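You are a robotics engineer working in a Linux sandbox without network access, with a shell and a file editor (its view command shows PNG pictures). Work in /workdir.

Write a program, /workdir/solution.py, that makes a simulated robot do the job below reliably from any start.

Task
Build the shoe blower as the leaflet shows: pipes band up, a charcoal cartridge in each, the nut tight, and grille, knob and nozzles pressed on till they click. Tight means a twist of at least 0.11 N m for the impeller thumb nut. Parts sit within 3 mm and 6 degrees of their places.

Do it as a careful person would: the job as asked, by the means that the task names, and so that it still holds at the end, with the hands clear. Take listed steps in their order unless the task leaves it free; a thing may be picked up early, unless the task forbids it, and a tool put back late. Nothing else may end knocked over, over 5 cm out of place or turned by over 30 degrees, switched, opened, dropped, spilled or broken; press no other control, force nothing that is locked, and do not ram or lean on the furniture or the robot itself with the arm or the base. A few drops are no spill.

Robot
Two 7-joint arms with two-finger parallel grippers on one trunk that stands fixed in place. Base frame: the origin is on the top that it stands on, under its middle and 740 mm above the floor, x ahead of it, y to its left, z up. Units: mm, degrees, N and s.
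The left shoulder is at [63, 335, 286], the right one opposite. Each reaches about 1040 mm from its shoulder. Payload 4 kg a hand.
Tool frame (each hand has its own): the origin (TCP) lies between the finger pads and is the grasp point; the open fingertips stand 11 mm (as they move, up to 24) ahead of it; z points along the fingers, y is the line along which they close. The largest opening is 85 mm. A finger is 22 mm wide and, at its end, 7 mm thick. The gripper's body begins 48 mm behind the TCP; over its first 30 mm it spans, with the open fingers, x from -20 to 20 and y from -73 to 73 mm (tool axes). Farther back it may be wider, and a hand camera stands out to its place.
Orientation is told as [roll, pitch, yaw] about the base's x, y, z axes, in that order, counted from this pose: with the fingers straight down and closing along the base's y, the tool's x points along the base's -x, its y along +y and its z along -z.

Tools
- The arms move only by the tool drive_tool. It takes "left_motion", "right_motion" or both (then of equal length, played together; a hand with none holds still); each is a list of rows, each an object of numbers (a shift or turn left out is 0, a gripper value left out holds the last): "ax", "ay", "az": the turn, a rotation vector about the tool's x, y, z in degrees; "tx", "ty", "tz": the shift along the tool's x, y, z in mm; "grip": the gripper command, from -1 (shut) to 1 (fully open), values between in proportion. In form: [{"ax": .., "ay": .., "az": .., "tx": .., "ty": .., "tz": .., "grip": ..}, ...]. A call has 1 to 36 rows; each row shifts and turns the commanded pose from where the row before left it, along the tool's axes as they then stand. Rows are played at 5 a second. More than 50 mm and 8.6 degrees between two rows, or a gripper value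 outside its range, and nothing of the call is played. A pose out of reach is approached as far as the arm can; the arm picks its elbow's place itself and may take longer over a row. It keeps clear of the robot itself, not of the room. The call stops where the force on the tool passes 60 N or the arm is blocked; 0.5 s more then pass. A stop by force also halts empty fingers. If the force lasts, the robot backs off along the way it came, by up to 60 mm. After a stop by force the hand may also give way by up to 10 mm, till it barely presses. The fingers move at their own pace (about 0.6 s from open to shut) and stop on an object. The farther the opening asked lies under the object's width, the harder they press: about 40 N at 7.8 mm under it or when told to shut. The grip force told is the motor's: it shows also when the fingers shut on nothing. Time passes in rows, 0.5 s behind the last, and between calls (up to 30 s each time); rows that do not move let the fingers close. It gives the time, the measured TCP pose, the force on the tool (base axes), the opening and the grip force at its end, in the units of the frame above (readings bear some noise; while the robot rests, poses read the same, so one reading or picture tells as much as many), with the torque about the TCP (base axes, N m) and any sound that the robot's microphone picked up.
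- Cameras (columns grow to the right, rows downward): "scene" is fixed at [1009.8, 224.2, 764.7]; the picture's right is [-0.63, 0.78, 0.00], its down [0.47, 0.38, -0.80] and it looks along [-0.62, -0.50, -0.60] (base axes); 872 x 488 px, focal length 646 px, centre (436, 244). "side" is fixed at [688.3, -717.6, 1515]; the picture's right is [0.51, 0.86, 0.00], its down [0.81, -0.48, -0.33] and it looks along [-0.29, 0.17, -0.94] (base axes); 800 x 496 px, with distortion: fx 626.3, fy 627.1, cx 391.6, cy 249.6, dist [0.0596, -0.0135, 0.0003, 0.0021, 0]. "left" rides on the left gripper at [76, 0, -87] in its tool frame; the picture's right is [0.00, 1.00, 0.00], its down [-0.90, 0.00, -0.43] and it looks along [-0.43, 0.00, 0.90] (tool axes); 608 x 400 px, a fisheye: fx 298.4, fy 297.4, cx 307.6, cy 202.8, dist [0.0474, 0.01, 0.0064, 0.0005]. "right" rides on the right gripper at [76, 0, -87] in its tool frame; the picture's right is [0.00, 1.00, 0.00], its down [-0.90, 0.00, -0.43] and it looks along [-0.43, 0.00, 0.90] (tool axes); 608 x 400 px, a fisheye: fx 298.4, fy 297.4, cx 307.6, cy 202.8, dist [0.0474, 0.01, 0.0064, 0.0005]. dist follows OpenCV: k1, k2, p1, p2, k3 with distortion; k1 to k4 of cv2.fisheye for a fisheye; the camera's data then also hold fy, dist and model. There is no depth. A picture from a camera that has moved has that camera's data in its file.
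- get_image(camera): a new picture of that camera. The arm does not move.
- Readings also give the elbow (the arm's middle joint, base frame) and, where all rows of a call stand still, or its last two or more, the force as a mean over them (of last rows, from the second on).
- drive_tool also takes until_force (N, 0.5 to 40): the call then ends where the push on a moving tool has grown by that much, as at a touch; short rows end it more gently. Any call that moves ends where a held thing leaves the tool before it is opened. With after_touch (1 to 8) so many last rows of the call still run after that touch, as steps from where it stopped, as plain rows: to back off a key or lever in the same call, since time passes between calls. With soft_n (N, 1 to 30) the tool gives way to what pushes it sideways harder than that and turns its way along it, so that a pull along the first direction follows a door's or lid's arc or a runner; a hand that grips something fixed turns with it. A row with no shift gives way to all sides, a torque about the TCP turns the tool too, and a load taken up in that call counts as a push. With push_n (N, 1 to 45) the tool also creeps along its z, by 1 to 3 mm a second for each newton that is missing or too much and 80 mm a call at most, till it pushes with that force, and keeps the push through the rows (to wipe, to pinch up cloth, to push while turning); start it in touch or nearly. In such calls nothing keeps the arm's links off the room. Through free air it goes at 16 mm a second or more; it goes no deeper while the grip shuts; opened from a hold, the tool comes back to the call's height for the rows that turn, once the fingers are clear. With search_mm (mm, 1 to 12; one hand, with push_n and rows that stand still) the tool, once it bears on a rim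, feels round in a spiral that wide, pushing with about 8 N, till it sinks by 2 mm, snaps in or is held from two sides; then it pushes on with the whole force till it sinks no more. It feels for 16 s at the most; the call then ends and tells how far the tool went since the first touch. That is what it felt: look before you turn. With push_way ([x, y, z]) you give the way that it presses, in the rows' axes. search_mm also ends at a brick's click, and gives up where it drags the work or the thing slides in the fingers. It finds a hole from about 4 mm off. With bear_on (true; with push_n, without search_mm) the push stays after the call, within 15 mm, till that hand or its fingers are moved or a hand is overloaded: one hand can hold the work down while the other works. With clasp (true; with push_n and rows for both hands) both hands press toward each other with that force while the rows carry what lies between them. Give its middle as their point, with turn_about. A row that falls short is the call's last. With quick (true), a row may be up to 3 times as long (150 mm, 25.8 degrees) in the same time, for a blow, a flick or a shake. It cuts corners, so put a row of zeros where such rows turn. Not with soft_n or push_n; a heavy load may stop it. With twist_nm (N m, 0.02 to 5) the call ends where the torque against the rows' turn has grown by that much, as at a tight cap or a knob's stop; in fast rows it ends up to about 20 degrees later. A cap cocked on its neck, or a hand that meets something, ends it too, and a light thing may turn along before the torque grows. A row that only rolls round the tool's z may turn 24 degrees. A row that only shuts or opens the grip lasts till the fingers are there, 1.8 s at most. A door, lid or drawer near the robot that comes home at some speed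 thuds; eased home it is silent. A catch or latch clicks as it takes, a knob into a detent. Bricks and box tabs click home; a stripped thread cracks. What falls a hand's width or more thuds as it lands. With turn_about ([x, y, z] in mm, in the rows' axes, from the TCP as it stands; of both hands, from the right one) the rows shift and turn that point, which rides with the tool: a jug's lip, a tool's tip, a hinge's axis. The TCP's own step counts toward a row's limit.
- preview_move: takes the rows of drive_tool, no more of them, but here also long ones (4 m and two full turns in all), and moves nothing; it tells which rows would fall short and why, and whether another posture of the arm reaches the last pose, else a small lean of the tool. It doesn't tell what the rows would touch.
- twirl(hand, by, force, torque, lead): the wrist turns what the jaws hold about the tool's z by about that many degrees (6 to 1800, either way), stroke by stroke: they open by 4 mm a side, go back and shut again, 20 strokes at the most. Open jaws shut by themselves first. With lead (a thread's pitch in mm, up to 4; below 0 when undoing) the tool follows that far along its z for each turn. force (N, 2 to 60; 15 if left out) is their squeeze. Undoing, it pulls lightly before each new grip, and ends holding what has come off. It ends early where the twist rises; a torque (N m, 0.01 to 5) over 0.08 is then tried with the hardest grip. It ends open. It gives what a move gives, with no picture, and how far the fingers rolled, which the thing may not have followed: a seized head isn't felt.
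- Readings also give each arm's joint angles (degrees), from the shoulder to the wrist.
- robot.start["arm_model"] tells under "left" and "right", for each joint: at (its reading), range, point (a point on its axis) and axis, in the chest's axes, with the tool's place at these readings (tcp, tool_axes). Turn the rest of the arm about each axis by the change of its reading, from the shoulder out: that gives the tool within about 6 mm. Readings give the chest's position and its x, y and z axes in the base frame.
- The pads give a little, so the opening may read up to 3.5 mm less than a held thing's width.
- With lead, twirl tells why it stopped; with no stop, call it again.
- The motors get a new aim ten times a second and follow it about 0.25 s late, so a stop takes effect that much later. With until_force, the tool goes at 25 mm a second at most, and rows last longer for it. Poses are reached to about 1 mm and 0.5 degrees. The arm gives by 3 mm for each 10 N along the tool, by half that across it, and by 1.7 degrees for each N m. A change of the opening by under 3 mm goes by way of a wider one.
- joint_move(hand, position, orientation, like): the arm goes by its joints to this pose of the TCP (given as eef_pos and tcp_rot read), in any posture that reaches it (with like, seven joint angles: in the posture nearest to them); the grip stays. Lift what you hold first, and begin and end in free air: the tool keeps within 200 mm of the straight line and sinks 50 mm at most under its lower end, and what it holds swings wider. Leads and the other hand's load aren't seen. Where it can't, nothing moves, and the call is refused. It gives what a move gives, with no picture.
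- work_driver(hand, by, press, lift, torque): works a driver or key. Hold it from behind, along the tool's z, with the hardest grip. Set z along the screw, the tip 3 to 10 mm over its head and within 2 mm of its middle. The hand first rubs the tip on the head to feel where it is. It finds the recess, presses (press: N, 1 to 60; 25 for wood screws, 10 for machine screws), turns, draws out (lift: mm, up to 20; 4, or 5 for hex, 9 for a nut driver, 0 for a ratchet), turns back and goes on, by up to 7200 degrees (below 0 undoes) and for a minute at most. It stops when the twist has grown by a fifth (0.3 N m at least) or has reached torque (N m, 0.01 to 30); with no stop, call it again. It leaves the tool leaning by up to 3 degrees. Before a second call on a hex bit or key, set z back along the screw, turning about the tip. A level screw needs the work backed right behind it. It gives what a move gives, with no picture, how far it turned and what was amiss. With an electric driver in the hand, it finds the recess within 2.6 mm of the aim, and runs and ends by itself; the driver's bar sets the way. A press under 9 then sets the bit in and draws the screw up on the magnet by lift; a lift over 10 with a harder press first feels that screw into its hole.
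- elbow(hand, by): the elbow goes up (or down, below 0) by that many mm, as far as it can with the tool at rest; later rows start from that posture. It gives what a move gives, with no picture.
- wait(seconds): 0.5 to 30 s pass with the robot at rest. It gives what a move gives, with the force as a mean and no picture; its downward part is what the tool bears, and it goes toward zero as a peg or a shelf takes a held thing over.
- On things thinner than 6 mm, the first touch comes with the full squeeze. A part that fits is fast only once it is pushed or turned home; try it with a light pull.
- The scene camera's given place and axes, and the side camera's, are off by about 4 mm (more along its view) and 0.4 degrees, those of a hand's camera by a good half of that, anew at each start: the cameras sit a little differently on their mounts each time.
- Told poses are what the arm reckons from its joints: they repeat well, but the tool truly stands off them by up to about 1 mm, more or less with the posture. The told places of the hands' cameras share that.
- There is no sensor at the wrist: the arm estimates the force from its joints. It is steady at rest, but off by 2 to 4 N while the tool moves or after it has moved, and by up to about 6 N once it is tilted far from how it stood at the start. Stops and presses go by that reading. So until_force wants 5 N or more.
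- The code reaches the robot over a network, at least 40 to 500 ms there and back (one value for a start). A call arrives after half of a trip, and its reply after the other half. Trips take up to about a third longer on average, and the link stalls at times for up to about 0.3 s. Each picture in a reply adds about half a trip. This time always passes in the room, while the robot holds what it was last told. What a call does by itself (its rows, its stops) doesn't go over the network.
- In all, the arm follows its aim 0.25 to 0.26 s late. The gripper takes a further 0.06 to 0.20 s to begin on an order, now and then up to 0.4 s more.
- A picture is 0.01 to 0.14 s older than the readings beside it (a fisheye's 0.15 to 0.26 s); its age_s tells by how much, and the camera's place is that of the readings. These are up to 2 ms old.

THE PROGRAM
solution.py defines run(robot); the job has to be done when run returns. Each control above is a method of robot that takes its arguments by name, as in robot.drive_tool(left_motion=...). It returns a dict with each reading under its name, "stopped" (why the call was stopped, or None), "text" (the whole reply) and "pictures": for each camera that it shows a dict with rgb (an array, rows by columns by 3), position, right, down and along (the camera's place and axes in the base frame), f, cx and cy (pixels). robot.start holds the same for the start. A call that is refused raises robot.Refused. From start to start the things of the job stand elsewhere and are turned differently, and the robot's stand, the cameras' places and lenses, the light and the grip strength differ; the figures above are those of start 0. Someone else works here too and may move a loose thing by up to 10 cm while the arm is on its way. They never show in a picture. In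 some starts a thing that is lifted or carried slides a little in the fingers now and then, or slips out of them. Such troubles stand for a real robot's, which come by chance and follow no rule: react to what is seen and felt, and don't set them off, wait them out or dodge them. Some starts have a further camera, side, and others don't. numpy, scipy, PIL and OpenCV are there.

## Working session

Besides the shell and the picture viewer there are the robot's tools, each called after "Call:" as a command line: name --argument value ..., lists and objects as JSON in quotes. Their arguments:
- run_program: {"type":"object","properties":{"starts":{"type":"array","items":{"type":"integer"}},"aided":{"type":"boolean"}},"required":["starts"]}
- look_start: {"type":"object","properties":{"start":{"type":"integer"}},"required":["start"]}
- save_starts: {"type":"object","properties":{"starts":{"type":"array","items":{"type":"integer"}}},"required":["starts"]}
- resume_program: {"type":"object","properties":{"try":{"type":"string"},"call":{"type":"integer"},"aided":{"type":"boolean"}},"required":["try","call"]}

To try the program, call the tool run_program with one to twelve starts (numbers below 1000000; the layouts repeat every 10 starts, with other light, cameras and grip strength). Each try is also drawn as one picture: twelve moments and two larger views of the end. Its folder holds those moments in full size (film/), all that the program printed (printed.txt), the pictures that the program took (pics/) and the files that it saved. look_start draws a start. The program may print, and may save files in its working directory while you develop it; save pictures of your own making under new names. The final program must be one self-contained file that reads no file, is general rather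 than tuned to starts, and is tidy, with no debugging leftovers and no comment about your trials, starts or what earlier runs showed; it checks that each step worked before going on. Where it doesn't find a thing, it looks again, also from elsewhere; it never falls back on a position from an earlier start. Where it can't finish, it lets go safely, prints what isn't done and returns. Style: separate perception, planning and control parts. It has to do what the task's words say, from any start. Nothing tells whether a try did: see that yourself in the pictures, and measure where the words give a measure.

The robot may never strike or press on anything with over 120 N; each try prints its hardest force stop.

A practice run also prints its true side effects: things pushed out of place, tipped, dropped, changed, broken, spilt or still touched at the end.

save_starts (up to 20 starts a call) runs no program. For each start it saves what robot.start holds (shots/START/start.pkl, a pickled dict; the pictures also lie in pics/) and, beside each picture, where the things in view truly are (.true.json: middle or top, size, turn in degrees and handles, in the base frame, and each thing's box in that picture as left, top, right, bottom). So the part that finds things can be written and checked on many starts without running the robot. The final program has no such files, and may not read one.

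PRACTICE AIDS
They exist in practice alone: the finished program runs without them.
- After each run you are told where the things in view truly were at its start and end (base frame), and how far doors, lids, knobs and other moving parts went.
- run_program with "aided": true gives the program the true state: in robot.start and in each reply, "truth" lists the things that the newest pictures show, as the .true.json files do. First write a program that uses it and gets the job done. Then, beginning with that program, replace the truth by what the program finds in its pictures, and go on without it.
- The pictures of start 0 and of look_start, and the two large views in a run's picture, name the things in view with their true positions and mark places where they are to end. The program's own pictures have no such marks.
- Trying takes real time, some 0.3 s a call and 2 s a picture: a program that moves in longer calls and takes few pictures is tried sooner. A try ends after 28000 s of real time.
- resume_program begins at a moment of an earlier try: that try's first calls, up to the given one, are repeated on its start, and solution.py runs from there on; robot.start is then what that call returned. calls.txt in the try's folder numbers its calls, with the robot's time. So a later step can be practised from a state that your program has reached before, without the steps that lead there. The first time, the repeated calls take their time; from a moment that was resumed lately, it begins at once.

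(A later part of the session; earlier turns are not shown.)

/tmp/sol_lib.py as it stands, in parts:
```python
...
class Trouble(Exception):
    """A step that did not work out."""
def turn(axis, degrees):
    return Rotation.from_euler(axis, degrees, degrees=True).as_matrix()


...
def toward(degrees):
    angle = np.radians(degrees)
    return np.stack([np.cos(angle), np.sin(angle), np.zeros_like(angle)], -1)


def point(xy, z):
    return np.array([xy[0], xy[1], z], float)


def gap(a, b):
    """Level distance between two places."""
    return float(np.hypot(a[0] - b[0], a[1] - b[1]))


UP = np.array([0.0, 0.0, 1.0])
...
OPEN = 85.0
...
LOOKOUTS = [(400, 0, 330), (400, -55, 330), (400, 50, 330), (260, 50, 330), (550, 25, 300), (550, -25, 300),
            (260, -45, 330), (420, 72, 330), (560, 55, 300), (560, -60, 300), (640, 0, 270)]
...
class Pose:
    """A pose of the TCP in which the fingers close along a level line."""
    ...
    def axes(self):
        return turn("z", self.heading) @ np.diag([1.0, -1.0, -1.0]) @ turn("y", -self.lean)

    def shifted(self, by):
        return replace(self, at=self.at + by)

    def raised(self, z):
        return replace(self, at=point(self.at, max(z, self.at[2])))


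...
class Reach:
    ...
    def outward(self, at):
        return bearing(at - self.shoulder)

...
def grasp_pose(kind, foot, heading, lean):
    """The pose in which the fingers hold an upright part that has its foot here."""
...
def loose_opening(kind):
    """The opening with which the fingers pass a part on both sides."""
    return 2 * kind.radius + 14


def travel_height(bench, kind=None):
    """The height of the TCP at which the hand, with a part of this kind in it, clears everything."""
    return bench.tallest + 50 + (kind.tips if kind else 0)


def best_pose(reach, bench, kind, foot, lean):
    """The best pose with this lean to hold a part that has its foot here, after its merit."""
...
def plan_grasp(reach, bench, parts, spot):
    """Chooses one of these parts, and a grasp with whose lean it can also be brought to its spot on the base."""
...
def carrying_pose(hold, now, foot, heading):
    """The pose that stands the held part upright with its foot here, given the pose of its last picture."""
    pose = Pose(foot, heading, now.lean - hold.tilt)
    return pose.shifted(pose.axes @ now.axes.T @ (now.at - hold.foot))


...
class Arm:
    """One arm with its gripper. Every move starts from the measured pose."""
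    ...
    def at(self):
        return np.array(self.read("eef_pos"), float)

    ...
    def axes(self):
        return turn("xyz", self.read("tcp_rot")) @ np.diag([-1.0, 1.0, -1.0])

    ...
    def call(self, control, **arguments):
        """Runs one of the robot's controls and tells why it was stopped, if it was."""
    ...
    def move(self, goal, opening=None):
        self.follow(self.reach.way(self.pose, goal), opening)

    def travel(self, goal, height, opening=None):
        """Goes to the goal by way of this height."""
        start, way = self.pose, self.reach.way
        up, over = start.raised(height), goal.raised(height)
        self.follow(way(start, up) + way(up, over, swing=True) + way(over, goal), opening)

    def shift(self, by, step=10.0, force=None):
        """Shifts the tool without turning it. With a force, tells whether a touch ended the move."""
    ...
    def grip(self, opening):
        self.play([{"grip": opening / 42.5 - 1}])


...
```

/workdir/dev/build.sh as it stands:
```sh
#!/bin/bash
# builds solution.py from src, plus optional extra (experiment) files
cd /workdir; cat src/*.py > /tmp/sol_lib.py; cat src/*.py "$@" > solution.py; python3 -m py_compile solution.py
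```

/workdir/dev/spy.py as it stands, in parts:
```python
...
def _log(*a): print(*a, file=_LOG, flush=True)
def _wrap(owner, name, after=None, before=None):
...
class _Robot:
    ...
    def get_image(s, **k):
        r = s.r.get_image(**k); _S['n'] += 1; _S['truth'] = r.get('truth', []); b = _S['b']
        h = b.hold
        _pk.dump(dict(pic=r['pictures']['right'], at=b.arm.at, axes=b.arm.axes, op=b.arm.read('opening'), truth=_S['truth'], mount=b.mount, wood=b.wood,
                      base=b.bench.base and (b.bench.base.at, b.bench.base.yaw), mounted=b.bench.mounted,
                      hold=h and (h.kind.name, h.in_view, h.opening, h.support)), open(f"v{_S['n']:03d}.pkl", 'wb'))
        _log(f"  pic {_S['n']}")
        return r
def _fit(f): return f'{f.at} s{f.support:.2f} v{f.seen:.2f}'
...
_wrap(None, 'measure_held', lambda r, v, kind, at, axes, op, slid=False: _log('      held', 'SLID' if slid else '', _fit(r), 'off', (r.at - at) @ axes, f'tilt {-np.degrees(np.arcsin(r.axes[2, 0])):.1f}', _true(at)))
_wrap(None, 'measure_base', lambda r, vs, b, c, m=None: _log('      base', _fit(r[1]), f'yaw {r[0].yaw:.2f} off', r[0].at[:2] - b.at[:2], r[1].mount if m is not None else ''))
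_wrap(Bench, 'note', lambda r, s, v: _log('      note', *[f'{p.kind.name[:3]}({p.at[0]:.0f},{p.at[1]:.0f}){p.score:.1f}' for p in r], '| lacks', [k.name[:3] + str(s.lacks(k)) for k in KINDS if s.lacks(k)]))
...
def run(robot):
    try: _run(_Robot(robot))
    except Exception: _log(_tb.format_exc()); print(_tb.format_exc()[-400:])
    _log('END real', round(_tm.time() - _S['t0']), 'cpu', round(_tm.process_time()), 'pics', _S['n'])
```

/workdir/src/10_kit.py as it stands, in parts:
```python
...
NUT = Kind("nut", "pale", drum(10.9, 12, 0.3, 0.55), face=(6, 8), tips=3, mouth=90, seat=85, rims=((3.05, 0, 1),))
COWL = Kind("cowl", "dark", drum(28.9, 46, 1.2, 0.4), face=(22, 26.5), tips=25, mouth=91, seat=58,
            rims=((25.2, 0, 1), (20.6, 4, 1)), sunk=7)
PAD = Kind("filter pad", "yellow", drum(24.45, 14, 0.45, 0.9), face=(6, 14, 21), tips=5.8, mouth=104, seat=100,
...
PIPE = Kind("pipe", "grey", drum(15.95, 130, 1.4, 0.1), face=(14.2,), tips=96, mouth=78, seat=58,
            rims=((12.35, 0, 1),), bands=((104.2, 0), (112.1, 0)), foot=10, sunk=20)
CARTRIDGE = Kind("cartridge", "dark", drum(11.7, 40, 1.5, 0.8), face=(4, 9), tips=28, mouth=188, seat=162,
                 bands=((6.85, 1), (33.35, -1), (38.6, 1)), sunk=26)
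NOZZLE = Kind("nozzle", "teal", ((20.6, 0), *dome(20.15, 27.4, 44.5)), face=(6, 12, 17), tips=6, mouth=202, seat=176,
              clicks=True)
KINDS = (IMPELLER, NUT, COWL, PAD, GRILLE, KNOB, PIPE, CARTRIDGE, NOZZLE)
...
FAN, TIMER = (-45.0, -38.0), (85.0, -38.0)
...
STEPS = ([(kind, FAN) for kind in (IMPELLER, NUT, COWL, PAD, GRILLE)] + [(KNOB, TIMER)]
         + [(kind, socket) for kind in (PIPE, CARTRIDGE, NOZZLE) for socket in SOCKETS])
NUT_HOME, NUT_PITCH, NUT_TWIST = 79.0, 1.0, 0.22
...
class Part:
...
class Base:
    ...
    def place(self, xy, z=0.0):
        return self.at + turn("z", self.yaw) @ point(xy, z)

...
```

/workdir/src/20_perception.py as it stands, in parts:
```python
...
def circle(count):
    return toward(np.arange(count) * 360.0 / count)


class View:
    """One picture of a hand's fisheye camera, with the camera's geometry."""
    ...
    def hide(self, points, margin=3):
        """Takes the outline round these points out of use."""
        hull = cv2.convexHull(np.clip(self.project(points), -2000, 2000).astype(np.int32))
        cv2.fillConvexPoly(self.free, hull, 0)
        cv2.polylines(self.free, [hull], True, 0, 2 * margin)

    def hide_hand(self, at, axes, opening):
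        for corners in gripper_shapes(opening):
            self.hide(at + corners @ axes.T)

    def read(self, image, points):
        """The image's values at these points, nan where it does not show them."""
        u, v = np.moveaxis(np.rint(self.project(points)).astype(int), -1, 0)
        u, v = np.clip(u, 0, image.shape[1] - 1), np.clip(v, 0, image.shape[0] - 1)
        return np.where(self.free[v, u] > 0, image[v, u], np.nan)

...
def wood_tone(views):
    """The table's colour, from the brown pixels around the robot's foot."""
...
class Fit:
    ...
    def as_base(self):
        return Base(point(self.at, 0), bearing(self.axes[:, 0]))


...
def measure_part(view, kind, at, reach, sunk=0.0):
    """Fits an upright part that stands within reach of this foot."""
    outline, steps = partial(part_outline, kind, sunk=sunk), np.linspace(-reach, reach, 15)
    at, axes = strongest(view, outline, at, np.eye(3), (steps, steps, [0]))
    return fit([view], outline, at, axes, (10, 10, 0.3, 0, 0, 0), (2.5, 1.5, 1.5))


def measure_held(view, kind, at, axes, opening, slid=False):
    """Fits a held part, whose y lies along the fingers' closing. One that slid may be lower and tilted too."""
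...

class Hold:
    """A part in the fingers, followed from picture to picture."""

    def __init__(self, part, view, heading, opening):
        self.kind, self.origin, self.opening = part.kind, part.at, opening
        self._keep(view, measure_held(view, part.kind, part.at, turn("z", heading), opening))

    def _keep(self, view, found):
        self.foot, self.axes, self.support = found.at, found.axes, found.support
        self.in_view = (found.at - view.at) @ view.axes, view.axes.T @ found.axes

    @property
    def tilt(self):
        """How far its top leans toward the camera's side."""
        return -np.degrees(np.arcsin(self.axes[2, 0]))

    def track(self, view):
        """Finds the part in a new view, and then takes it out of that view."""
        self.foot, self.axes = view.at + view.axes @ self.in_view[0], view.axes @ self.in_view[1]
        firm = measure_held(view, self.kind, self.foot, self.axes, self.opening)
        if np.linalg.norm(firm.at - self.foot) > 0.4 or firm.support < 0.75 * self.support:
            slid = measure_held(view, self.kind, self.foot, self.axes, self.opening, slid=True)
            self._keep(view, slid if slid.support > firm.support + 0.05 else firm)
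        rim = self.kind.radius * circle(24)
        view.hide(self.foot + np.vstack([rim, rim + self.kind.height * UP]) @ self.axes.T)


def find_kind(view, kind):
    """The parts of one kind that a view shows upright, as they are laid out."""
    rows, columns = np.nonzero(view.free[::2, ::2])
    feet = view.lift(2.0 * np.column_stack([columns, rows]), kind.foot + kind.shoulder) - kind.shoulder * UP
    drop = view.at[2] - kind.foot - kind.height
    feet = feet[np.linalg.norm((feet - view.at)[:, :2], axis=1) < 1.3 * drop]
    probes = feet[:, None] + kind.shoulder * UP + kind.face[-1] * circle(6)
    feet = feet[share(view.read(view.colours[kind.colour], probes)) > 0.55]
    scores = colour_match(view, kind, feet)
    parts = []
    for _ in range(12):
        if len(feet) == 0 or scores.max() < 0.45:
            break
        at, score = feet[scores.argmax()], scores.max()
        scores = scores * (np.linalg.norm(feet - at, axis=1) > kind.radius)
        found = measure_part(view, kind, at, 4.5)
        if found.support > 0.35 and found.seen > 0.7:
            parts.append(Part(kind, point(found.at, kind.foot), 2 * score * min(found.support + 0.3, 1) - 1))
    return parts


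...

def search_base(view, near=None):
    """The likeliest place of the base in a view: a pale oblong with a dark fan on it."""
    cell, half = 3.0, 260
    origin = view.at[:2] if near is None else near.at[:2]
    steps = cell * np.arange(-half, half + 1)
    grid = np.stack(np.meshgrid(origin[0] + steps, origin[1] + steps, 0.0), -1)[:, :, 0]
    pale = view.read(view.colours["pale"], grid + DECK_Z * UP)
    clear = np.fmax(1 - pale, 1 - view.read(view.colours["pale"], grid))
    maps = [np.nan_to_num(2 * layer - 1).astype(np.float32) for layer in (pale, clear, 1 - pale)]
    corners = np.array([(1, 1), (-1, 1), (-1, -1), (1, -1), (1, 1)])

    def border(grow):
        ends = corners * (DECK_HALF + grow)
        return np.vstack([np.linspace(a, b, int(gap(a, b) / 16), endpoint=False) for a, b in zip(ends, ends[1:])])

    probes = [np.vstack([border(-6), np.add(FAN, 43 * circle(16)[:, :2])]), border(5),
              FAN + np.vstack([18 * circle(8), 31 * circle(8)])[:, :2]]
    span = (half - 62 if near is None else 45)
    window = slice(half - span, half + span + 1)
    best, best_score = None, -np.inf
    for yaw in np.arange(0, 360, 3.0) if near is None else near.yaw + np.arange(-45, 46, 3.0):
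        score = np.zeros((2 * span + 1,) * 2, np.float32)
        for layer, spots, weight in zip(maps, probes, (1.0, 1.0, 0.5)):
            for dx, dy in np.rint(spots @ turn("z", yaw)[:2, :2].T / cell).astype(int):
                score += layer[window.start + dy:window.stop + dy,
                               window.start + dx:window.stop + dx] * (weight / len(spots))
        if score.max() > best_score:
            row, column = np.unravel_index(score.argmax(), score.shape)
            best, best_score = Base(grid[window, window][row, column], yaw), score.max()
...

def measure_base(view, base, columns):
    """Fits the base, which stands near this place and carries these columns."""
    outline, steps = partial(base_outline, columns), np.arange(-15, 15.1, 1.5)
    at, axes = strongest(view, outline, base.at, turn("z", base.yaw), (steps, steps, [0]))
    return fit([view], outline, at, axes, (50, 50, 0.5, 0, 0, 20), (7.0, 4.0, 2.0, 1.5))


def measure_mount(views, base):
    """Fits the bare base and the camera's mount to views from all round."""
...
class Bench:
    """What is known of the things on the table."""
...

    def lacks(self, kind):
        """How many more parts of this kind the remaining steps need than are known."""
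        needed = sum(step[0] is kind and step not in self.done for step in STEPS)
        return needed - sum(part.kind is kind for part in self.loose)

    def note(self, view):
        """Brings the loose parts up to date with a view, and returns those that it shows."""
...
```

View /tmp/m.png

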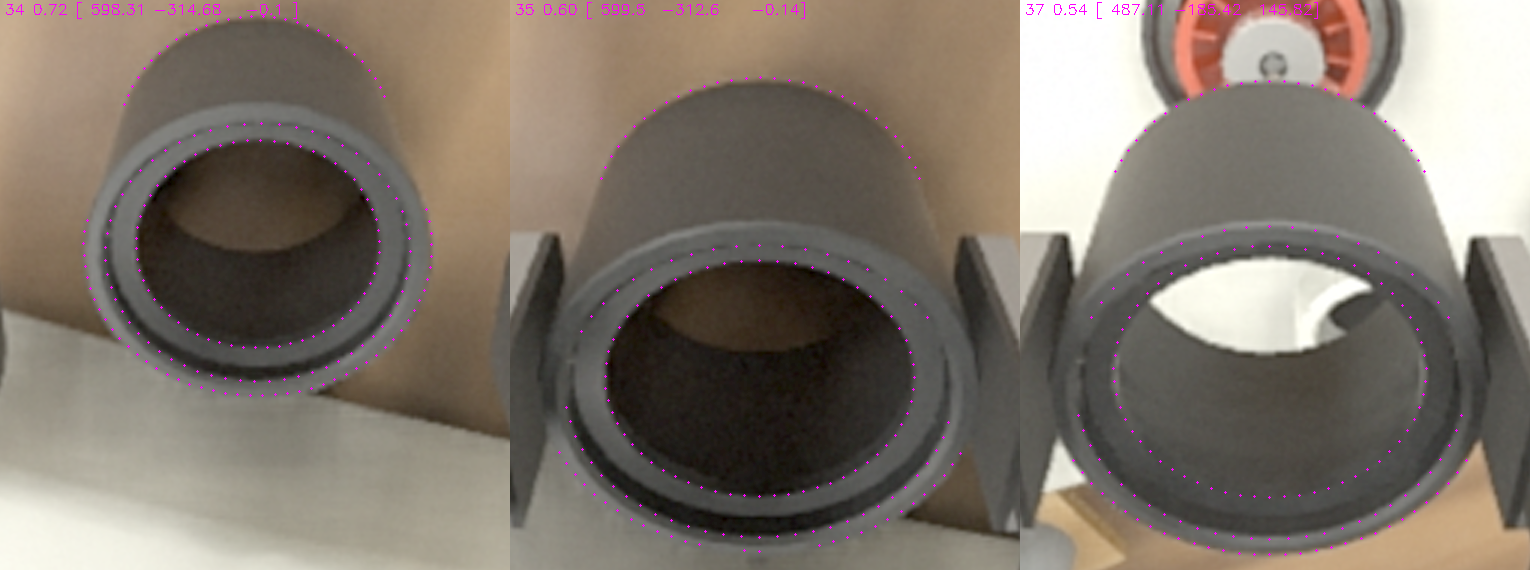

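```bash
cd /workdir && sed -i 's/rims=((25.2, 0, 1), (20.6, 4, 1))/rims=((20.6, 4, 0),)/' src/10_kit.py && python3 - <<'E'
p='/workdir/src/20_perception.py'; s=open(p).read()
old=s[s.index('class Hold:'):s.index('def find_kind')]
new='''class Hold:
    """A part in the fingers, followed from picture to picture."""

    def __init__(self, kind, view, foot, heading, opening):
        self.kind, self.origin, self.opening = kind, foot, opening
        found = measure_held(view, kind, foot, turn("z", heading), opening)
        self._keep(view, found)
        self.support = found.support

    def _keep(self, view, found):
        self.foot, self.axes = found.at, found.axes
        self.in_view = (found.at - view.at) @ view.axes, view.axes.T @ found.axes

    @property
    def tilt(self):
        """How far its top leans toward the camera's side."""
        return -np.degrees(np.arcsin(self.axes[2, 0]))

    def track(self, view):
        """Finds the part in a new view, and then takes it out of that view."""
        self.foot, self.axes = view.at + view.axes @ self.in_view[0], view.axes @ self.in_view[1]
        firm = measure_held(view, self.kind, self.foot, self.axes, self.opening)
        if np.linalg.norm(firm.at - self.foot) > 0.4 or firm.support < 0.7 * self.support:
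            slid = measure_held(view, self.kind, self.foot, self.axes, self.opening, slid=True)
            best = slid if slid.support > firm.support + 0.12 else firm
            if best.support > 0.7 * self.support:
                self._keep(view, best)
        rim = self.kind.radius * circle(24)
        view.hide(self.foot + np.vstack([rim, rim + self.kind.height * UP]) @ self.axes.T)


'''
s=s.replace(old,new)
old=s[s.index('def search_base'):s.index('def measure_base')]
new=old.replace('def search_base(view, near=None):','def search_base(view):').replace('''    origin = view.at[:2] if near is None else near.at[:2]
''','').replace('origin[0]','view.at[0]').replace('origin[1]','view.at[1]').replace('''    span = (half - 62 if near is None else 45)
''','''    span = half - 62
''').replace(''' if near is None else near.yaw + np.arange(-45, 46, 3.0)''','')
s=s.replace(old,new)
open(p,'w').write(s)
E
cat > src/50_job.py <<'E'


# ------------------------------------------------------------------ The job

TOUCH = 9.0                      # the push that counts as a touch
PRESSES = (15.0, 22.0, 30.0)     # the pushes that are tried in turn on a part that has to click
NUDGES = [np.zeros(3), np.zeros(3), *(0.9 * circle(4)), *(1.7 * circle(6))]
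MATES = {CARTRIDGE: PIPE, NOZZLE: CARTRIDGE}


class BaseMoved(Trouble):
    """The base is no longer where it was."""


class Builder:
    """Carries out the leaflet's steps with the right arm and its camera."""

    def __init__(self, robot):
        self.robot, self.arm, self.bench = robot, Arm(robot, "right"), Bench()
        self.reach, self.mount, self.wood, self.hold = self.arm.reach, np.zeros(6), None, None

    # Looking

    def look(self):
        view = View(self.robot.get_image(camera="right")["pictures"]["right"], self.mount, self.wood)
        view.hide_hand(self.arm.at, self.arm.axes, self.arm.read("opening"))
        if self.wood is None:
            self.wood = view.wood = wood_tone([view])
        if self.hold:
            self.hold.track(view)
        return view

    def look_from(self, pose):
        if self.hold:
            self.arm.travel(pose, travel_height(self.bench, self.hold.kind))
        else:
            self.arm.travel(pose, travel_height(self.bench), OPEN)
        return self.look()

    def lookouts(self, near=None):
        """Poses to look at the table from, first from both sides of a given place."""
        poses = [self.reach.pose(*place) for place in LOOKOUTS]
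        if near is not None:
            distance = np.clip(gap(near, self.reach.shoulder), 220, 600)
            poses[:0] = [self.reach.pose(distance, self.reach.outward(near), 270, roll) for roll in (0, 130)]
        return [pose.raised(travel_height(self.bench, self.hold and self.hold.kind)) for pose in poses]

    def find_base(self):
        for pose in self.lookouts(self.bench.base and self.bench.base.at):
            view = self.look_from(pose)
            found = measure_base(view, search_base(view), self.bench.mounted)
            if found.support > 0.6 and found.seen > 0.55:
                self.bench.base = found.as_base
                return
        raise Trouble("the base was not found")

    def check_base(self, view):
        found = measure_base(view, self.bench.base, self.bench.mounted)
        if found.support < 0.65:
            raise BaseMoved("the base has been moved")
        self.bench.base = found.as_base

    def calibrate(self):
        """Finds the base, and from views of it from four sides how the camera sits on its mount."""
        for _ in range(4):
            self.find_base()
            middle = self.bench.base.at
            views = [self.look_from(Pose(point(middle, 200), self.reach.outward(middle) + roll))
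                     for roll in (-135, -45, 45, 135)]
            found = measure_mount(views, self.bench.base)
            if found.support > 0.8:
                self.bench.base, self.mount, self.wood = found.as_base, found.mount, wood_tone(views)
                return
        raise Trouble("the base was not seen clearly")

    def survey(self, kinds, near=None):
        """Looks around until enough parts of these kinds are known."""
        for pose in self.lookouts(near):
            if all(self.bench.lacks(kind) <= 0 for kind in kinds):
                return
            self.bench.note(self.look_from(pose))

    # Picking up

    def approach(self, kind, spot):
        """Brings the open fingers just over a part of this kind; returns the grasp."""
        top, near = kind.foot + kind.height, self.arm.at
        for _ in range(8):
            if not self.bench.known(kind):
                self.survey([kind], near)
            if not self.bench.known(kind):
                break
            part, first = plan_grasp(self.reach, self.bench, self.bench.known(kind), spot)
            near, seen = part.at, self.bench.note(self.look_from(first.raised(top + 80)))
            same = [other for other in seen if other.kind is kind and gap(other.at, near) < 15]
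            if not same:
                self.bench.forget(kind, near)
                continue
            part, grasp = plan_grasp(self.reach, self.bench, same, spot)
            turned = np.abs(grasp.axes - first.axes).max() > 0.2
            self.arm.travel(grasp.raised(top + 36), travel_height(self.bench) * turned, loose_opening(kind))
            found = measure_part(self.look(), kind, part.at, 4.5)
            if found.support > 0.45:
                return point(found.at, kind.foot), grasp.shifted(point(found.at - part.at, 0))
        raise Trouble(f"no {kind.name} was found")

    def fetch(self, kind, spot):
        foot, grasp = self.approach(kind, spot)
        if gap(grasp.at, self.arm.at) > 0.8:
            self.arm.shift(point(grasp.at - self.arm.at, 0))
        if self.arm.shift(grasp.at - self.arm.at, step=5, force=TOUCH):
            raise Trouble(f"the fingers met something beside the {kind.name}")
        width = 2 * kind.radius - kind.squash
        self.arm.grip(width if kind.squash else 0)
        if abs(self.arm.read("opening") - width) > 4:
            raise Trouble(f"the fingers missed the {kind.name}")
        self.hold = Hold(kind, self.look(), foot, self.arm.pose.heading, self.arm.read("opening"))
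        self.bench.forget(kind, foot)
        if kind is PIPE:
            self.bench.pegs.append((*foot[:2], 11, 0, 55))
        self.arm.shift(55 * UP, step=10)
        self.look()

    def release(self):
        kind, self.hold = self.hold.kind, None
        self.arm.grip(loose_opening(kind))
        self.arm.shift((kind.height - kind.tips + 25) * UP, step=20)

    def back_out(self):
        """Takes the hand out of the work, and puts what it holds back where it came from."""
        if self.hold:
            hold, heading = self.hold, self.reach.outward(self.hold.origin)
            self.look_from(carrying_pose(hold, self.arm.pose, hold.origin + 55 * UP, heading))
            self.arm.shift(point(hold.origin - hold.foot, 0))
            self.arm.shift((hold.origin[2] - hold.foot[2] - 2) * UP, step=5, force=TOUCH)
            self.release()
            self.bench.loose.append(Part(hold.kind, hold.origin))
        else:
            self.arm.grip(min(self.arm.read("opening") + 10, OPEN))
        self.find_base()

    # Putting in place

    def hover(self, spot):
        """Brings the held part over its spot; returns how far the mouth there stands off the spot."""
        hold, kind = self.hold, self.hold.kind
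        _, pose = best_pose(self.reach, self.bench, kind, self.bench.base.place(spot, kind.seat),
                            self.arm.pose.lean - hold.tilt)
        if pose is None:
            raise Trouble(f"the {kind.name} does not reach its place as it is held")
        foot = self.bench.base.place(spot, kind.mouth + 55) - 15 * toward(pose.heading)
        view = self.look_from(carrying_pose(hold, self.arm.pose, foot, pose.heading))
        self.check_base(view)
        if kind not in MATES:
            return np.zeros(3)
        mate = MATES[kind]
        due = self.bench.base.place(spot, mate.seat)
        found = measure_part(view, mate, due, 3, mate.height - 14)
        return point(found.at - due, 0) * (found.support > 0.5)

    def line_up(self, spot, offset):
        """Stands the held part upright just over the mouth of its mate; returns the level miss that is left."""
        hold = self.hold
        for corrections in range(5):
            goal = self.bench.base.place(spot, hold.kind.mouth + 7) + offset
            if abs(hold.tilt) > 1.5:
                self.arm.move(carrying_pose(hold, self.arm.pose, goal, self.arm.pose.heading))
            elif gap(goal, hold.foot) > 0.3 + 0.2 * corrections or abs(goal[2] - hold.foot[2]) > 3:
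                self.arm.shift(goal - hold.foot, step=15)
            else:
                break
            self.check_base(self.look())

    def lower(self, force):
        """Lowers the held part until it pushes with this force; returns how far it still is from home."""
        kind = self.hold.kind
        self.arm.shift((kind.seat - (0 if kind.squash else 10) - self.hold.foot[2]) * UP, step=2, force=force)
        self.look()
        return self.hold.foot[2] - kind.seat

    def insert(self, spot):
        kind, offset = self.hold.kind, self.hover(spot)
        for nudge in NUDGES:
            self.line_up(spot, offset + nudge)
            self.arm.sounds.clear()
            if self.lower(TOUCH) < (8 if kind.clicks else 2):
                break
            self.arm.shift((kind.mouth + 7 - self.hold.foot[2]) * UP)
            self.check_base(self.look())
        else:
            raise Trouble(f"the {kind.name} does not go in")
        for force in PRESSES:
            if kind.clicks and "snap" not in self.arm.sounds:
                self.lower(force)
        self.release()
        self.bench.done.append((kind, spot))
        view = self.look()
        self.check_base(view)
        measure_part(view, kind, self.bench.base.place(spot, kind.seat) + offset, 3, kind.sunk)

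    def tighten(self):
        """Turns the nut, which rests on the shaft, down until it is tight."""
        foot = self.bench.base.place(FAN, NUT.seat)
        grasp = grasp_pose(NUT, foot, self.arm.pose.heading, 0)
        self.arm.move(grasp.raised(grasp.at[2] + 20))
        self.arm.shift(grasp.at - self.arm.at, step=5, force=TOUCH)
        for _ in range(6):
            stopped = self.arm.call(self.robot.twirl, hand="right", by=1800, force=15, torque=NUT_TWIST, lead=NUT_PITCH)
            if stopped and "torque asked" in stopped:
                break
        self.arm.shift(35 * UP)
        view = self.look()
        self.check_base(view)
        measure_part(view, NUT, self.bench.base.place(FAN, NUT_HOME), 3)

    def do_step(self, kind, spot):
        remedy = None
        for _ in range(6):
            try:
                if remedy:
                    remedy()
                if (kind, spot) not in self.bench.done:
                    if not self.hold:
                        self.fetch(kind, spot)
                    self.insert(spot)
                if kind is NUT:
                    self.tighten()
                return
            except BaseMoved:
                remedy = self.find_base
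            except Dropped:
                self.hold, remedy = None, partial(self.survey, [kind], self.arm.at)
            except Trouble:
                remedy = self.back_out
        raise Trouble(f"the {kind.name} could not be put in place")

    def build(self):
        idle = Arm(self.robot, "left")
        idle.travel(idle.reach.pose(330, 25, 400, -90), 400)
        self.calibrate()
        self.survey(KINDS)
        for kind, spot in STEPS:
            self.do_step(kind, spot)
        self.arm.travel(self.lookouts()[0], travel_height(self.bench), OPEN)


def run(robot):
    Builder(robot).build()
E
python3 - <<'E'
p='/workdir/src/20_perception.py'; s=open(p).read()
s=s.replace('''    def lacks(self, kind):
        """How many more parts of this kind the remaining steps need than are known."""
        needed = sum(step[0] is kind and step not in self.done for step in STEPS)
        return needed - sum(part.kind is kind for part in self.loose)
''','''    def known(self, kind):
        return [part for part in self.loose if part.kind is kind]

    def lacks(self, kind):
        """How many more parts of this kind the remaining steps need than are known."""
        return sum(step[0] is kind and step not in self.done for step in STEPS) - len(self.known(kind))

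    def forget(self, kind, at):
        self.loose = [part for part in self.loose if part.kind is not kind or gap(part.at, at) > kind.radius]
''')
open(p,'w').write(s)
p='/workdir/dev/spy.py'; s=open(p).read()
s=s.replace('''_wrap(None, 'measure_base', lambda r, vs, b, c, m=None: _log('      base', _fit(r[1]), f'yaw {r[0].yaw:.2f} off', r[0].at[:2] - b.at[:2], r[1].mount if m is not None else ''))''','''_wrap(None, 'measure_base', lambda r, v, b, c: _log('      base', _fit(r), f'yaw {r.as_base.yaw:.2f} off', r.at[:2] - b.at[:2]))
_wrap(None, 'measure_mount', lambda r, v, b: _log('      mount', _fit(r), r.mount))''')
s=s.replace("print(_tb.format_exc()[-400:])","print(_tb.format_exc()[-150:])")
open(p,'w').write(s)
E
bash dev/build.sh dev/spy.py
```

```text
(no output)
```

Call:
run_program --starts '[0,1,2,3]' --aided true

```text
start 0: the program ran to its end; ended at 1146 s after 729 calls; force stops 0; side effects: none; picture: runs/013_start0/film.png
truly, at the start (base frame, mm): blower base middle [235.0, -328.0, 45.0], turned 81.0 degrees; fan impeller middle [375.0, -553.0, 9.0], turned 103.0 degrees; fan cowl middle [293.0, -548.0, 23.0], turned 105.0 degrees; filter pad middle [233.0, -662.0, 7.0], turned 87.0 degrees; air pipe middle [194.0, -91.0, 75.0], turned 118.0 degrees; charcoal cartridge middle [379.0, -132.0, 20.0], turned 97.0 degrees; air pipe middle [164.0, -34.0, 75.0], turned 118.0 degrees; charcoal cartridge middle [379.0, -36.0, 20.0], turned 117.0 degrees; air pipe middle [133.0, 23.0, 75.0], turned 118.0 degrees; charcoal cartridge middle [394.0, 40.0, 20.0], turned 100.0 degrees; air pipe middle [102.0, 80.0, 75.0], turned 118.0 degrees; charcoal cartridge middle [437.0, 47.0, 20.0], turned 83.0 degrees; impeller thumb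 nut middle [442.0, -547.0, 6.0], turned 109.0 degrees; intake grille middle [182.0, -566.0, 7.0], turned 89.0 degrees; timer knob middle [141.0, -649.0, 9.0], turned 97.0 degrees; air nozzle middle [272.0, -119.0, 22.0], turned 77.0 degrees
truly, at the end (base frame, mm): blower base middle [246.0, -339.0, 45.0], turned 83.0 degrees; fan impeller middle [279.0, -389.0, 70.0], turned 119.0 degrees; fan cowl middle [280.0, -389.0, 81.0], turned 143.0 degrees; filter pad middle [280.0, -389.0, 106.0], turned 135.0 degrees; air pipe middle [204.0, -294.0, 123.0], turned 62.0 degrees; charcoal cartridge middle [195.0, -373.0, 182.0], turned 45.0 degrees; air pipe middle [214.0, -218.0, 123.0], turned 83.0 degrees; charcoal cartridge middle [185.0, -450.0, 182.0], turned 31.0 degrees; air pipe middle [184.0, -449.0, 123.0], turned -4.0 degrees; charcoal cartridge middle [214.0, -219.0, 182.0], turned 78.0 degrees; air pipe middle [195.0, -372.0, 123.0], turned -12.0 degrees; charcoal cartridge middle [205.0, -294.0, 182.0], turned 63.0 degrees; impeller thumb nut middle [279.0, -389.0, 85.0], turned 102.0 degrees; intake grille middle [280.0, -389.0, 111.0], turned 137.0 degrees; timer knob middle [295.0, -260.0, 69.0], turned -171.0 degrees; air nozzle middle [214.0, -218.0, 200.0], turned -52.0 degrees

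start 1: the program ran to its end; ended at 807 s after 450 calls; force stops 0; side effects: none; picture: runs/013_start1/film.png
truly, at the start (base frame, mm): blower base middle [338.0, -346.0, 45.0], turned 72.0 degrees; fan impeller middle [427.0, -563.0, 9.0], turned 75.0 degrees; fan cowl middle [331.0, -578.0, 23.0], turned 78.0 degrees; filter pad middle [456.0, -667.0, 7.0], turned 117.0 degrees; air pipe middle [159.0, -243.0, 75.0], turned 102.0 degrees; charcoal cartridge middle [495.0, -120.0, 20.0], turned 83.0 degrees; air pipe middle [145.0, -179.0, 75.0], turned 102.0 degrees; charcoal cartridge middle [462.0, -64.0, 20.0], turned 56.0 degrees; air pipe middle [131.0, -116.0, 75.0], turned 102.0 degrees; charcoal cartridge middle [415.0, -94.0, 20.0], turned 102.0 degrees; air pipe middle [117.0, -52.0, 75.0], turned 102.0 degrees; charcoal cartridge middle [429.0, 24.0, 20.0], turned 84.0 degrees; impeller thumb nut middle [395.0, -668.0, 6.0], turned 84.0 degrees; intake grille middle [247.0, -565.0, 7.0], turned 90.0 degrees; timer knob middle [181.0, -556.0, 9.0], turned 88.0 degrees; air nozzle middle [231.0, -76.0, 22.0], turned 87.0 degrees
truly, at the end (base frame, mm): blower base middle [338.0, -346.0, 45.0], turned 72.0 degrees; fan impeller middle [362.0, -400.0, 70.0], turned 94.0 degrees; fan cowl middle [362.0, -400.0, 81.0], turned 126.0 degrees; filter pad middle [362.0, -400.0, 106.0], turned 142.0 degrees; air pipe middle [328.0, -221.0, 123.0], turned 83.0 degrees; charcoal cartridge middle [258.0, -443.0, 182.0], turned 28.0 degrees; air pipe middle [305.0, -294.0, 123.0], turned 60.0 degrees; charcoal cartridge middle [304.0, -294.0, 182.0], turned 29.0 degrees; air pipe middle [281.0, -369.0, 123.0], turned 51.0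 degrees; charcoal cartridge middle [328.0, -220.0, 182.0], turned 91.0 degrees; air pipe middle [258.0, -443.0, 123.0], turned -6.0 degrees; charcoal cartridge middle [281.0, -368.0, 182.0], turned 30.0 degrees; impeller thumb nut middle [361.0, -401.0, 85.0], turned 74.0 degrees; intake grille middle [362.0, -400.0, 111.0], turned 136.0 degrees; timer knob middle [401.0, -277.0, 69.0], turned 158.0 degrees; air nozzle middle [328.0, -221.0, 201.0], turned 63.0 degrees

start 2: the program ran to its end; ended at 774 s after 315 calls; force stops 0; side effects: blower cowl on the floor; picture: runs/013_start2/film.png
truly, at the start (base frame, mm): blower base middle [318.0, -355.0, 45.0], turned 81.0 degrees; fan impeller middle [476.0, -447.0, 9.0], turned 108.0 degrees; fan cowl middle [353.0, -575.0, 23.0], turned 91.0 degrees; filter pad middle [396.0, -692.0, 7.0], turned 107.0 degrees; air pipe middle [93.0, -184.0, 75.0], turned 70.0 degrees; charcoal cartridge middle [382.0, -140.0, 20.0], turned 74.0 degrees; air pipe middle [115.0, -123.0, 75.0], turned 70.0 degrees; charcoal cartridge middle [329.0, -98.0, 20.0], turned 100.0 degrees; air pipe middle [137.0, -62.0, 75.0], turned 70.0 degrees; charcoal cartridge middle [487.0, 9.0, 20.0], turned 101.0 degrees; air pipe middle [158.0, 0.0, 75.0], turned 70.0 degrees; charcoal cartridge middle [416.0, -5.0, 20.0], turned 59.0 degrees; impeller thumb nut middle [468.0, -636.0, 6.0], turned 123.0 degrees; intake grille middle [243.0, -568.0, 7.0], turned 88.0 degrees; timer knob middle [266.0, -706.0, 9.0], turned 123.0 degrees; air nozzle middle [243.0, -87.0, 22.0], turned 103.0 degrees
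truly, at the end (base frame, mm): blower base middle [318.0, -355.0, 45.0], turned 81.0 degrees; fan impeller middle [349.0, -406.0, 70.0], turned 109.0 degrees; fan cowl middle [-263.0, -2067.0, -712.0], turned -2.0 degrees; filter pad middle [357.0, -406.0, 98.0], turned 138.0 degrees; air pipe middle [93.0, -184.0, 75.0], turned 70.0 degrees; charcoal cartridge middle [382.0, -140.0, 20.0], turned 74.0 degrees; air pipe middle [115.0, -123.0, 75.0], turned 70.0 degrees; charcoal cartridge middle [329.0, -98.0, 20.0], turned 100.0 degrees; air pipe middle [137.0, -62.0, 75.0], turned 70.0 degrees; charcoal cartridge middle [487.0, 9.0, 20.0], turned 101.0 degrees; air pipe middle [158.0, 0.0, 75.0], turned 70.0 degrees; charcoal cartridge middle [416.0, -5.0, 20.0], turned 59.0 degrees; impeller thumb nut middle [349.0, -406.0, 85.0], turned 127.0 degrees; intake grille middle [243.0, -568.0, 7.0], turned 88.0 degrees; timer knob middle [266.0, -706.0, 9.0], turned 123.0 degrees; air nozzle middle [243.0, -87.0, 22.0], turned 103.0 degrees
", line 1099, in do_step
    raise Trouble(f"the {kind.name} could not be put in place")
<run_path>.Trouble: the filter pad could not be put in place

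start 3: the program ran to its end; ended at 769 s after 471 calls; force stops 0; side effects: none; picture: runs/013_start3/film.png
truly, at the start (base frame, mm): blower base middle [295.0, -327.0, 45.0], turned 92.0 degrees; fan impeller middle [467.0, -505.0, 9.0], turned 107.0 degrees; fan cowl middle [356.0, -564.0, 23.0], turned 105.0 degrees; filter pad middle [369.0, -686.0, 7.0], turned 68.0 degrees; air pipe middle [176.0, -114.0, 75.0], turned 112.0 degrees; charcoal cartridge middle [357.0, -59.0, 20.0], turned 87.0 degrees; air pipe middle [151.0, -54.0, 75.0], turned 112.0 degrees; charcoal cartridge middle [497.0, -95.0, 20.0], turned 87.0 degrees; air pipe middle [126.0, 6.0, 75.0], turned 112.0 degrees; charcoal cartridge middle [350.0, -111.0, 20.0], turned 66.0 degrees; air pipe middle [102.0, 66.0, 75.0], turned 112.0 degrees; charcoal cartridge middle [400.0, 91.0, 20.0], turned 118.0 degrees; impeller thumb nut middle [450.0, -593.0, 6.0], turned 80.0 degrees; intake grille middle [238.0, -597.0, 7.0], turned 87.0 degrees; timer knob middle [174.0, -619.0, 9.0], turned 86.0 degrees; air nozzle middle [444.0, -190.0, 22.0], turned 57.0 degrees
truly, at the end (base frame, mm): blower base middle [295.0, -327.0, 45.0], turned 92.0 degrees; fan impeller middle [336.0, -371.0, 70.0], turned 122.0 degrees; fan cowl middle [335.0, -371.0, 81.0], turned 133.0 degrees; filter pad middle [335.0, -371.0, 106.0], turned 99.0 degrees; air pipe middle [247.0, -289.0, 123.0], turned 93.0 degrees; charcoal cartridge middle [357.0, -59.0, 20.0], turned 87.0 degrees; air pipe middle [251.0, -445.0, 123.0], turned 10.0 degrees; charcoal cartridge middle [252.0, -446.0, 182.0], turned 29.0 degrees; air pipe middle [250.0, -367.0, 123.0], turned -4.0 degrees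; charcoal cartridge middle [350.0, -111.0, 20.0], turned 66.0 degrees; air pipe middle [245.0, -212.0, 123.0], turned 81.0 degrees; charcoal cartridge middle [400.0, 91.0, 20.0], turned 118.0 degrees; impeller thumb nut middle [336.0, -371.0, 85.0], turned 82.0 degrees; intake grille middle [335.0, -371.0, 111.0], turned 115.0 degrees; timer knob middle [332.0, -241.0, 69.0], turned 172.0 degrees; air nozzle middle [444.0, -190.0, 22.0], turned 57.0 degrees
y", line 1099, in do_step
    raise Trouble(f"the {kind.name} could not be put in place")
<run_path>.Trouble: the cartridge could not be put in place
```

```bash
cd /workdir && cat > dev/sum.py <<'E'
import sys,re,glob
# one line per attempt: sum.py RUNGLOB [all]
for d in sorted(glob.glob('/workdir/runs/'+sys.argv[1])):
    L=open(d+'/log.txt').read().split('\n'); print('==',d.split('/')[-1],[l for l in L if l.startswith('END')],*[l.strip()[6:] for l in L if l.startswith('      mount')])
    cur='';pic=0;odd=False
    def flush():
        if cur and (odd or len(sys.argv)>2): print(cur)
    for i,l in enumerate(L):
        if l.startswith('  pic'): pic=int(l.split()[1])
        if l.startswith('DO_STEP'): flush(); cur='%s@%d:'%(l.split()[1][:4],pic); odd=False; n=0
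        elif l.startswith('!!'): cur+=' !![%d %s]'%(pic,l[11:70]); odd=True
        elif l.startswith('      plan'): pl=re.search(r'l(-?\d+) roll (-?\d+)',l); 
        elif l.startswith('INSERT'): cur+=' L%s/r%s'%pl.groups()
        elif l.startswith('LOWER'):
            z=[x for x in L[i+1:i+5] if x.startswith('      held')]; n+=1
            cur+=' %s>%s%s'%(l.split()[1][:-2],re.search(r'(-?[\d.]+) *\] s',z[0])[1][:5] if z else '?','*' if 'snap' in L[i+1] else ''); odd|=n>1
        elif l.startswith('RELEASE'):
            z=[x for x in L[i+1:i+7] if x.startswith('      part')]
            if z:
                m=re.search(r's([\d.]+) v[\d.]+ off \[ *(\S+) +(\S+)',z[0]); g=(float(m[2])**2+float(m[3])**2)**.5; cur+=' chk s%s d%.1f'%(m[1],g); odd|=g>1.3 or float(m[1])<.55
        elif 'fingers rolled' in l: cur+=' tw%s'%re.search(r"rolled': ([\d-]+)",l)[1]
        elif l.startswith('    TEXT') and 'left hand' not in l: cur+=' SHORT'; odd=True
    flush()
E
python3 dev/sum.py '013_*' all
```

```text
== 013_start0 ['END real 2589 cpu 75 pics 330'] [ 235.8  -327.76   -0.04] s0.96 v0.90 [ 0.21  2.45 -1.05 -0.24  0.16  0.13]
impe@8: L8/r0 9>61.05 chk s0.75 d0.5
nut@18: L8/r-0 9>85.55 chk s0.77 d0.2 tw339 tw0 tw0 tw0 tw0 tw0 !![28 BaseMoved the base has been moved] tw890 tw900 tw21
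cowl@30: L0/r0 9>58.61 chk s0.87 d1.0
filt@41: L0/r0 9>99.24 chk s0.92 d1.6
gril@50: L0/r0 9>104.3* chk s0.90 d1.1
knob@59: L0/r0 !![65 BaseMoved the base has been moved] L0/r0 9>69.5 !![72 BaseMoved the base has been moved] L0/r0 !![75 BaseMoved the base has been moved] L0/r0 9>59.8* !![80 BaseMoved the base has been moved]
pipe@81: L0/r0 9>58.45 chk s0.95 d0.4
pipe@90: L8/r0 9>58.32 chk s0.86 d0.6
pipe@98: L8/r20 9>58.18 chk s0.75 d0.6
pipe@106: L0/r0 9>58.09 chk s0.88 d0.6
cart@115: L0/r0 !![122 BaseMoved the base has been moved] L0/r0 9>162.9 !![128 BaseMoved the base has been moved]
cart@129: L0/r0 9>162.3 chk s0.93 d0.3
cart@138: L0/r-10 9>162.8 chk s0.92 d0.4
cart@148: L0/r0 9>162.7 chk s0.85 d1.9
nozz@158: L0/r0 9>188.3 9>188.4 9>188.3 9>182.1 15>178.4* chk s0.71 d1.9
nozz@181: L0/r0 9>191.3 9>191.3 9>191.2 9>191.2 9>191.3 9>191.2 9>191.1 9>191.2 9>190.9 9>191.4 9>191.7 9>191.4 !![230 Trouble the nozzle does not go in] L0/r0 9>182.6 15>169.1* chk s0.56 d0.9
nozz@241: L0/r0 9>181.9 15>178.5* chk s0.56 d1.3
nozz@251: L0/r60 9>188.1 9>188.2 9>191.8 9>187.6 9>192.0 9>192.1 9>192.3 9>187.7 9>187.9 9>191.8 9>192.0 9>187.5 !![310 Trouble the nozzle does not go in] L0/r60 9>188. 9>188.1 9>187.4 9>182.2 15>178.3* chk s0.79 d1.7
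== 013_start1 ['END real 1589 cpu 60 pics 199'] [ 338.3  -345.89   -0.1 ] s0.95 v0.91 [ 2.06 -0.01 -3.83 -0.24  0.13  0.04]
impe@15: L0/r0 9>60.85 chk s0.69 d0.4
nut@23: L0/r10 9>85.07 chk s0.59 d0.5 tw960 tw900 tw376
cowl@32: L0/r-20 9>57.73 chk s0.75 d0.6
filt@40: L0/r0 9>100.7 chk s0.88 d1.5
gril@49: L0/r0 9>104.1* chk s0.90 d0.4
knob@61: L0/r0 9>59.99* chk s0.78 d0.4
pipe@70: L0/r0 9>57.97 chk s0.87 d0.7
pipe@80: L0/r0 9>58.03 chk s0.89 d0.3
pipe@88: L8/r0 9>58.08 chk s0.80 d0.2
pipe@97: L16/r0 9>58.18 chk s0.83 d0.2
cart@105: L0/r0 9>162.1 chk s0.85 d0.5
cart@114: L0/r0 9>161.9 chk s0.92 d0.7
cart@122: L0/r0 9>162.2 chk s0.76 d1.2
cart@130: L0/r0 9>162.1 chk s0.91 d2.9
nozz@142: L0/r0 9>182.4 15>178.2* chk s0.78 d0.2
nozz@152: L0/r0 9>182.4 15>178.2* chk s0.71 d0.8
nozz@162: L0/r0 9>188.0 9>187.5 9>187.7 9>187.7 9>182.1 15>177.7* chk s0.81 d0.8
nozz@187: L0/r0 9>187.7 9>182.5 15>178.3* chk s0.61 d1.4
== 013_start2 ['END real 1266 cpu 98 pics 148'] [ 318.44 -355.57    0.14] s0.97 v0.89 [ 0.4   1.06  6.81 -0.22  0.02 -0.05]
impe@8: L0/r0 9>61.22 chk s0.76 d0.5
nut@16: L0/r0 9>84.91 chk s0.61 d0.1 tw970 tw890 tw322
cowl@27: L0/r-20 9>58.26 chk s0.86 d0.5
filt@35: L0/r0 9>102.1 9>? !![46 Dropped it slipped out of the fingers] SHORT SHORT SHORT SHORT SHORT SHORT !![72 Trouble no filter pad was found] SHORT SHORT SHORT SHORT SHORT SHORT !![91 Trouble no filter pad was found] SHORT SHORT SHORT SHORT SHORT SHORT !![110 Trouble no filter pad was found] SHORT SHORT SHORT SHORT SHORT SHORT !![129 Trouble no filter pad was found] SHORT SHORT SHORT SHORT SHORT SHORT !![148 Trouble no filter pad was found] !![148 Trouble the filter pad could not be put in place]
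== 013_start3 ['END real 1483 cpu 108 pics 214'] [ 296.16 -328.3    -0.03] s0.97 v0.91 [ 2.05 -0.6  -0.56 -0.08  0.24  0.1 ]
impe@8: L0/r0 9>61.12 chk s0.68 d0.6
nut@16: L0/r0 9>85.06 chk s0.73 d0.4 tw970 tw900 tw296
cowl@27: L0/r0 9>58.2 chk s0.85 d0.8
filt@36: L0/r0 !![40 Dropped it slipped out of the fingers] L0/r0 9>103.2 9>103.0 9>102.3 9>103.0 9>103.3 9>102.9 9>102.9 9>104.1 9>104.7 9>103.9 chk s0.22 d5.4
gril@79: L0/r20 9>104.3* chk s0.88 d0.2
knob@88: L0/r0 !![94 BaseMoved the base has been moved] L0/r0 9>60.43* chk s1.00 d0.1
pipe@100: L0/r0 9>57.65 chk s0.92 d0.4
pipe@108: L0/r0 9>57.65 chk s0.92 d1.0
pipe@117: L0/r0 9>57.98 chk s0.84 d1.1
pipe@125: L0/r-10 9>58.36 chk s0.87 d1.8
cart@137: L0/r0 9>161.6 chk s0.98 d0.6
cart@147: SHORT SHORT SHORT SHORT !![149 Trouble the fingers missed the cartridge] SHORT SHORT SHORT SHORT SHORT SHORT SHORT SHORT SHORT SHORT SHORT SHORT SHORT !![162 Trouble the base was not found] SHORT SHORT SHORT SHORT SHORT SHORT SHORT SHORT SHORT SHORT SHORT SHORT SHORT !![175 Trouble the base was not found] SHORT SHORT SHORT SHORT SHORT SHORT SHORT SHORT SHORT SHORT SHORT SHORT SHORT !![188 Trouble the base was not found] SHORT SHORT SHORT SHORT SHORT SHORT SHORT SHORT SHORT SHORT SHORT SHORT SHORT !![201 Trouble the base was not found] SHORT SHORT SHORT SHORT SHORT SHORT SHORT SHORT SHORT SHORT SHORT SHORT SHORT !![214 Trouble the base was not found] !![214 Trouble the cartridge could not be put in place]
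```

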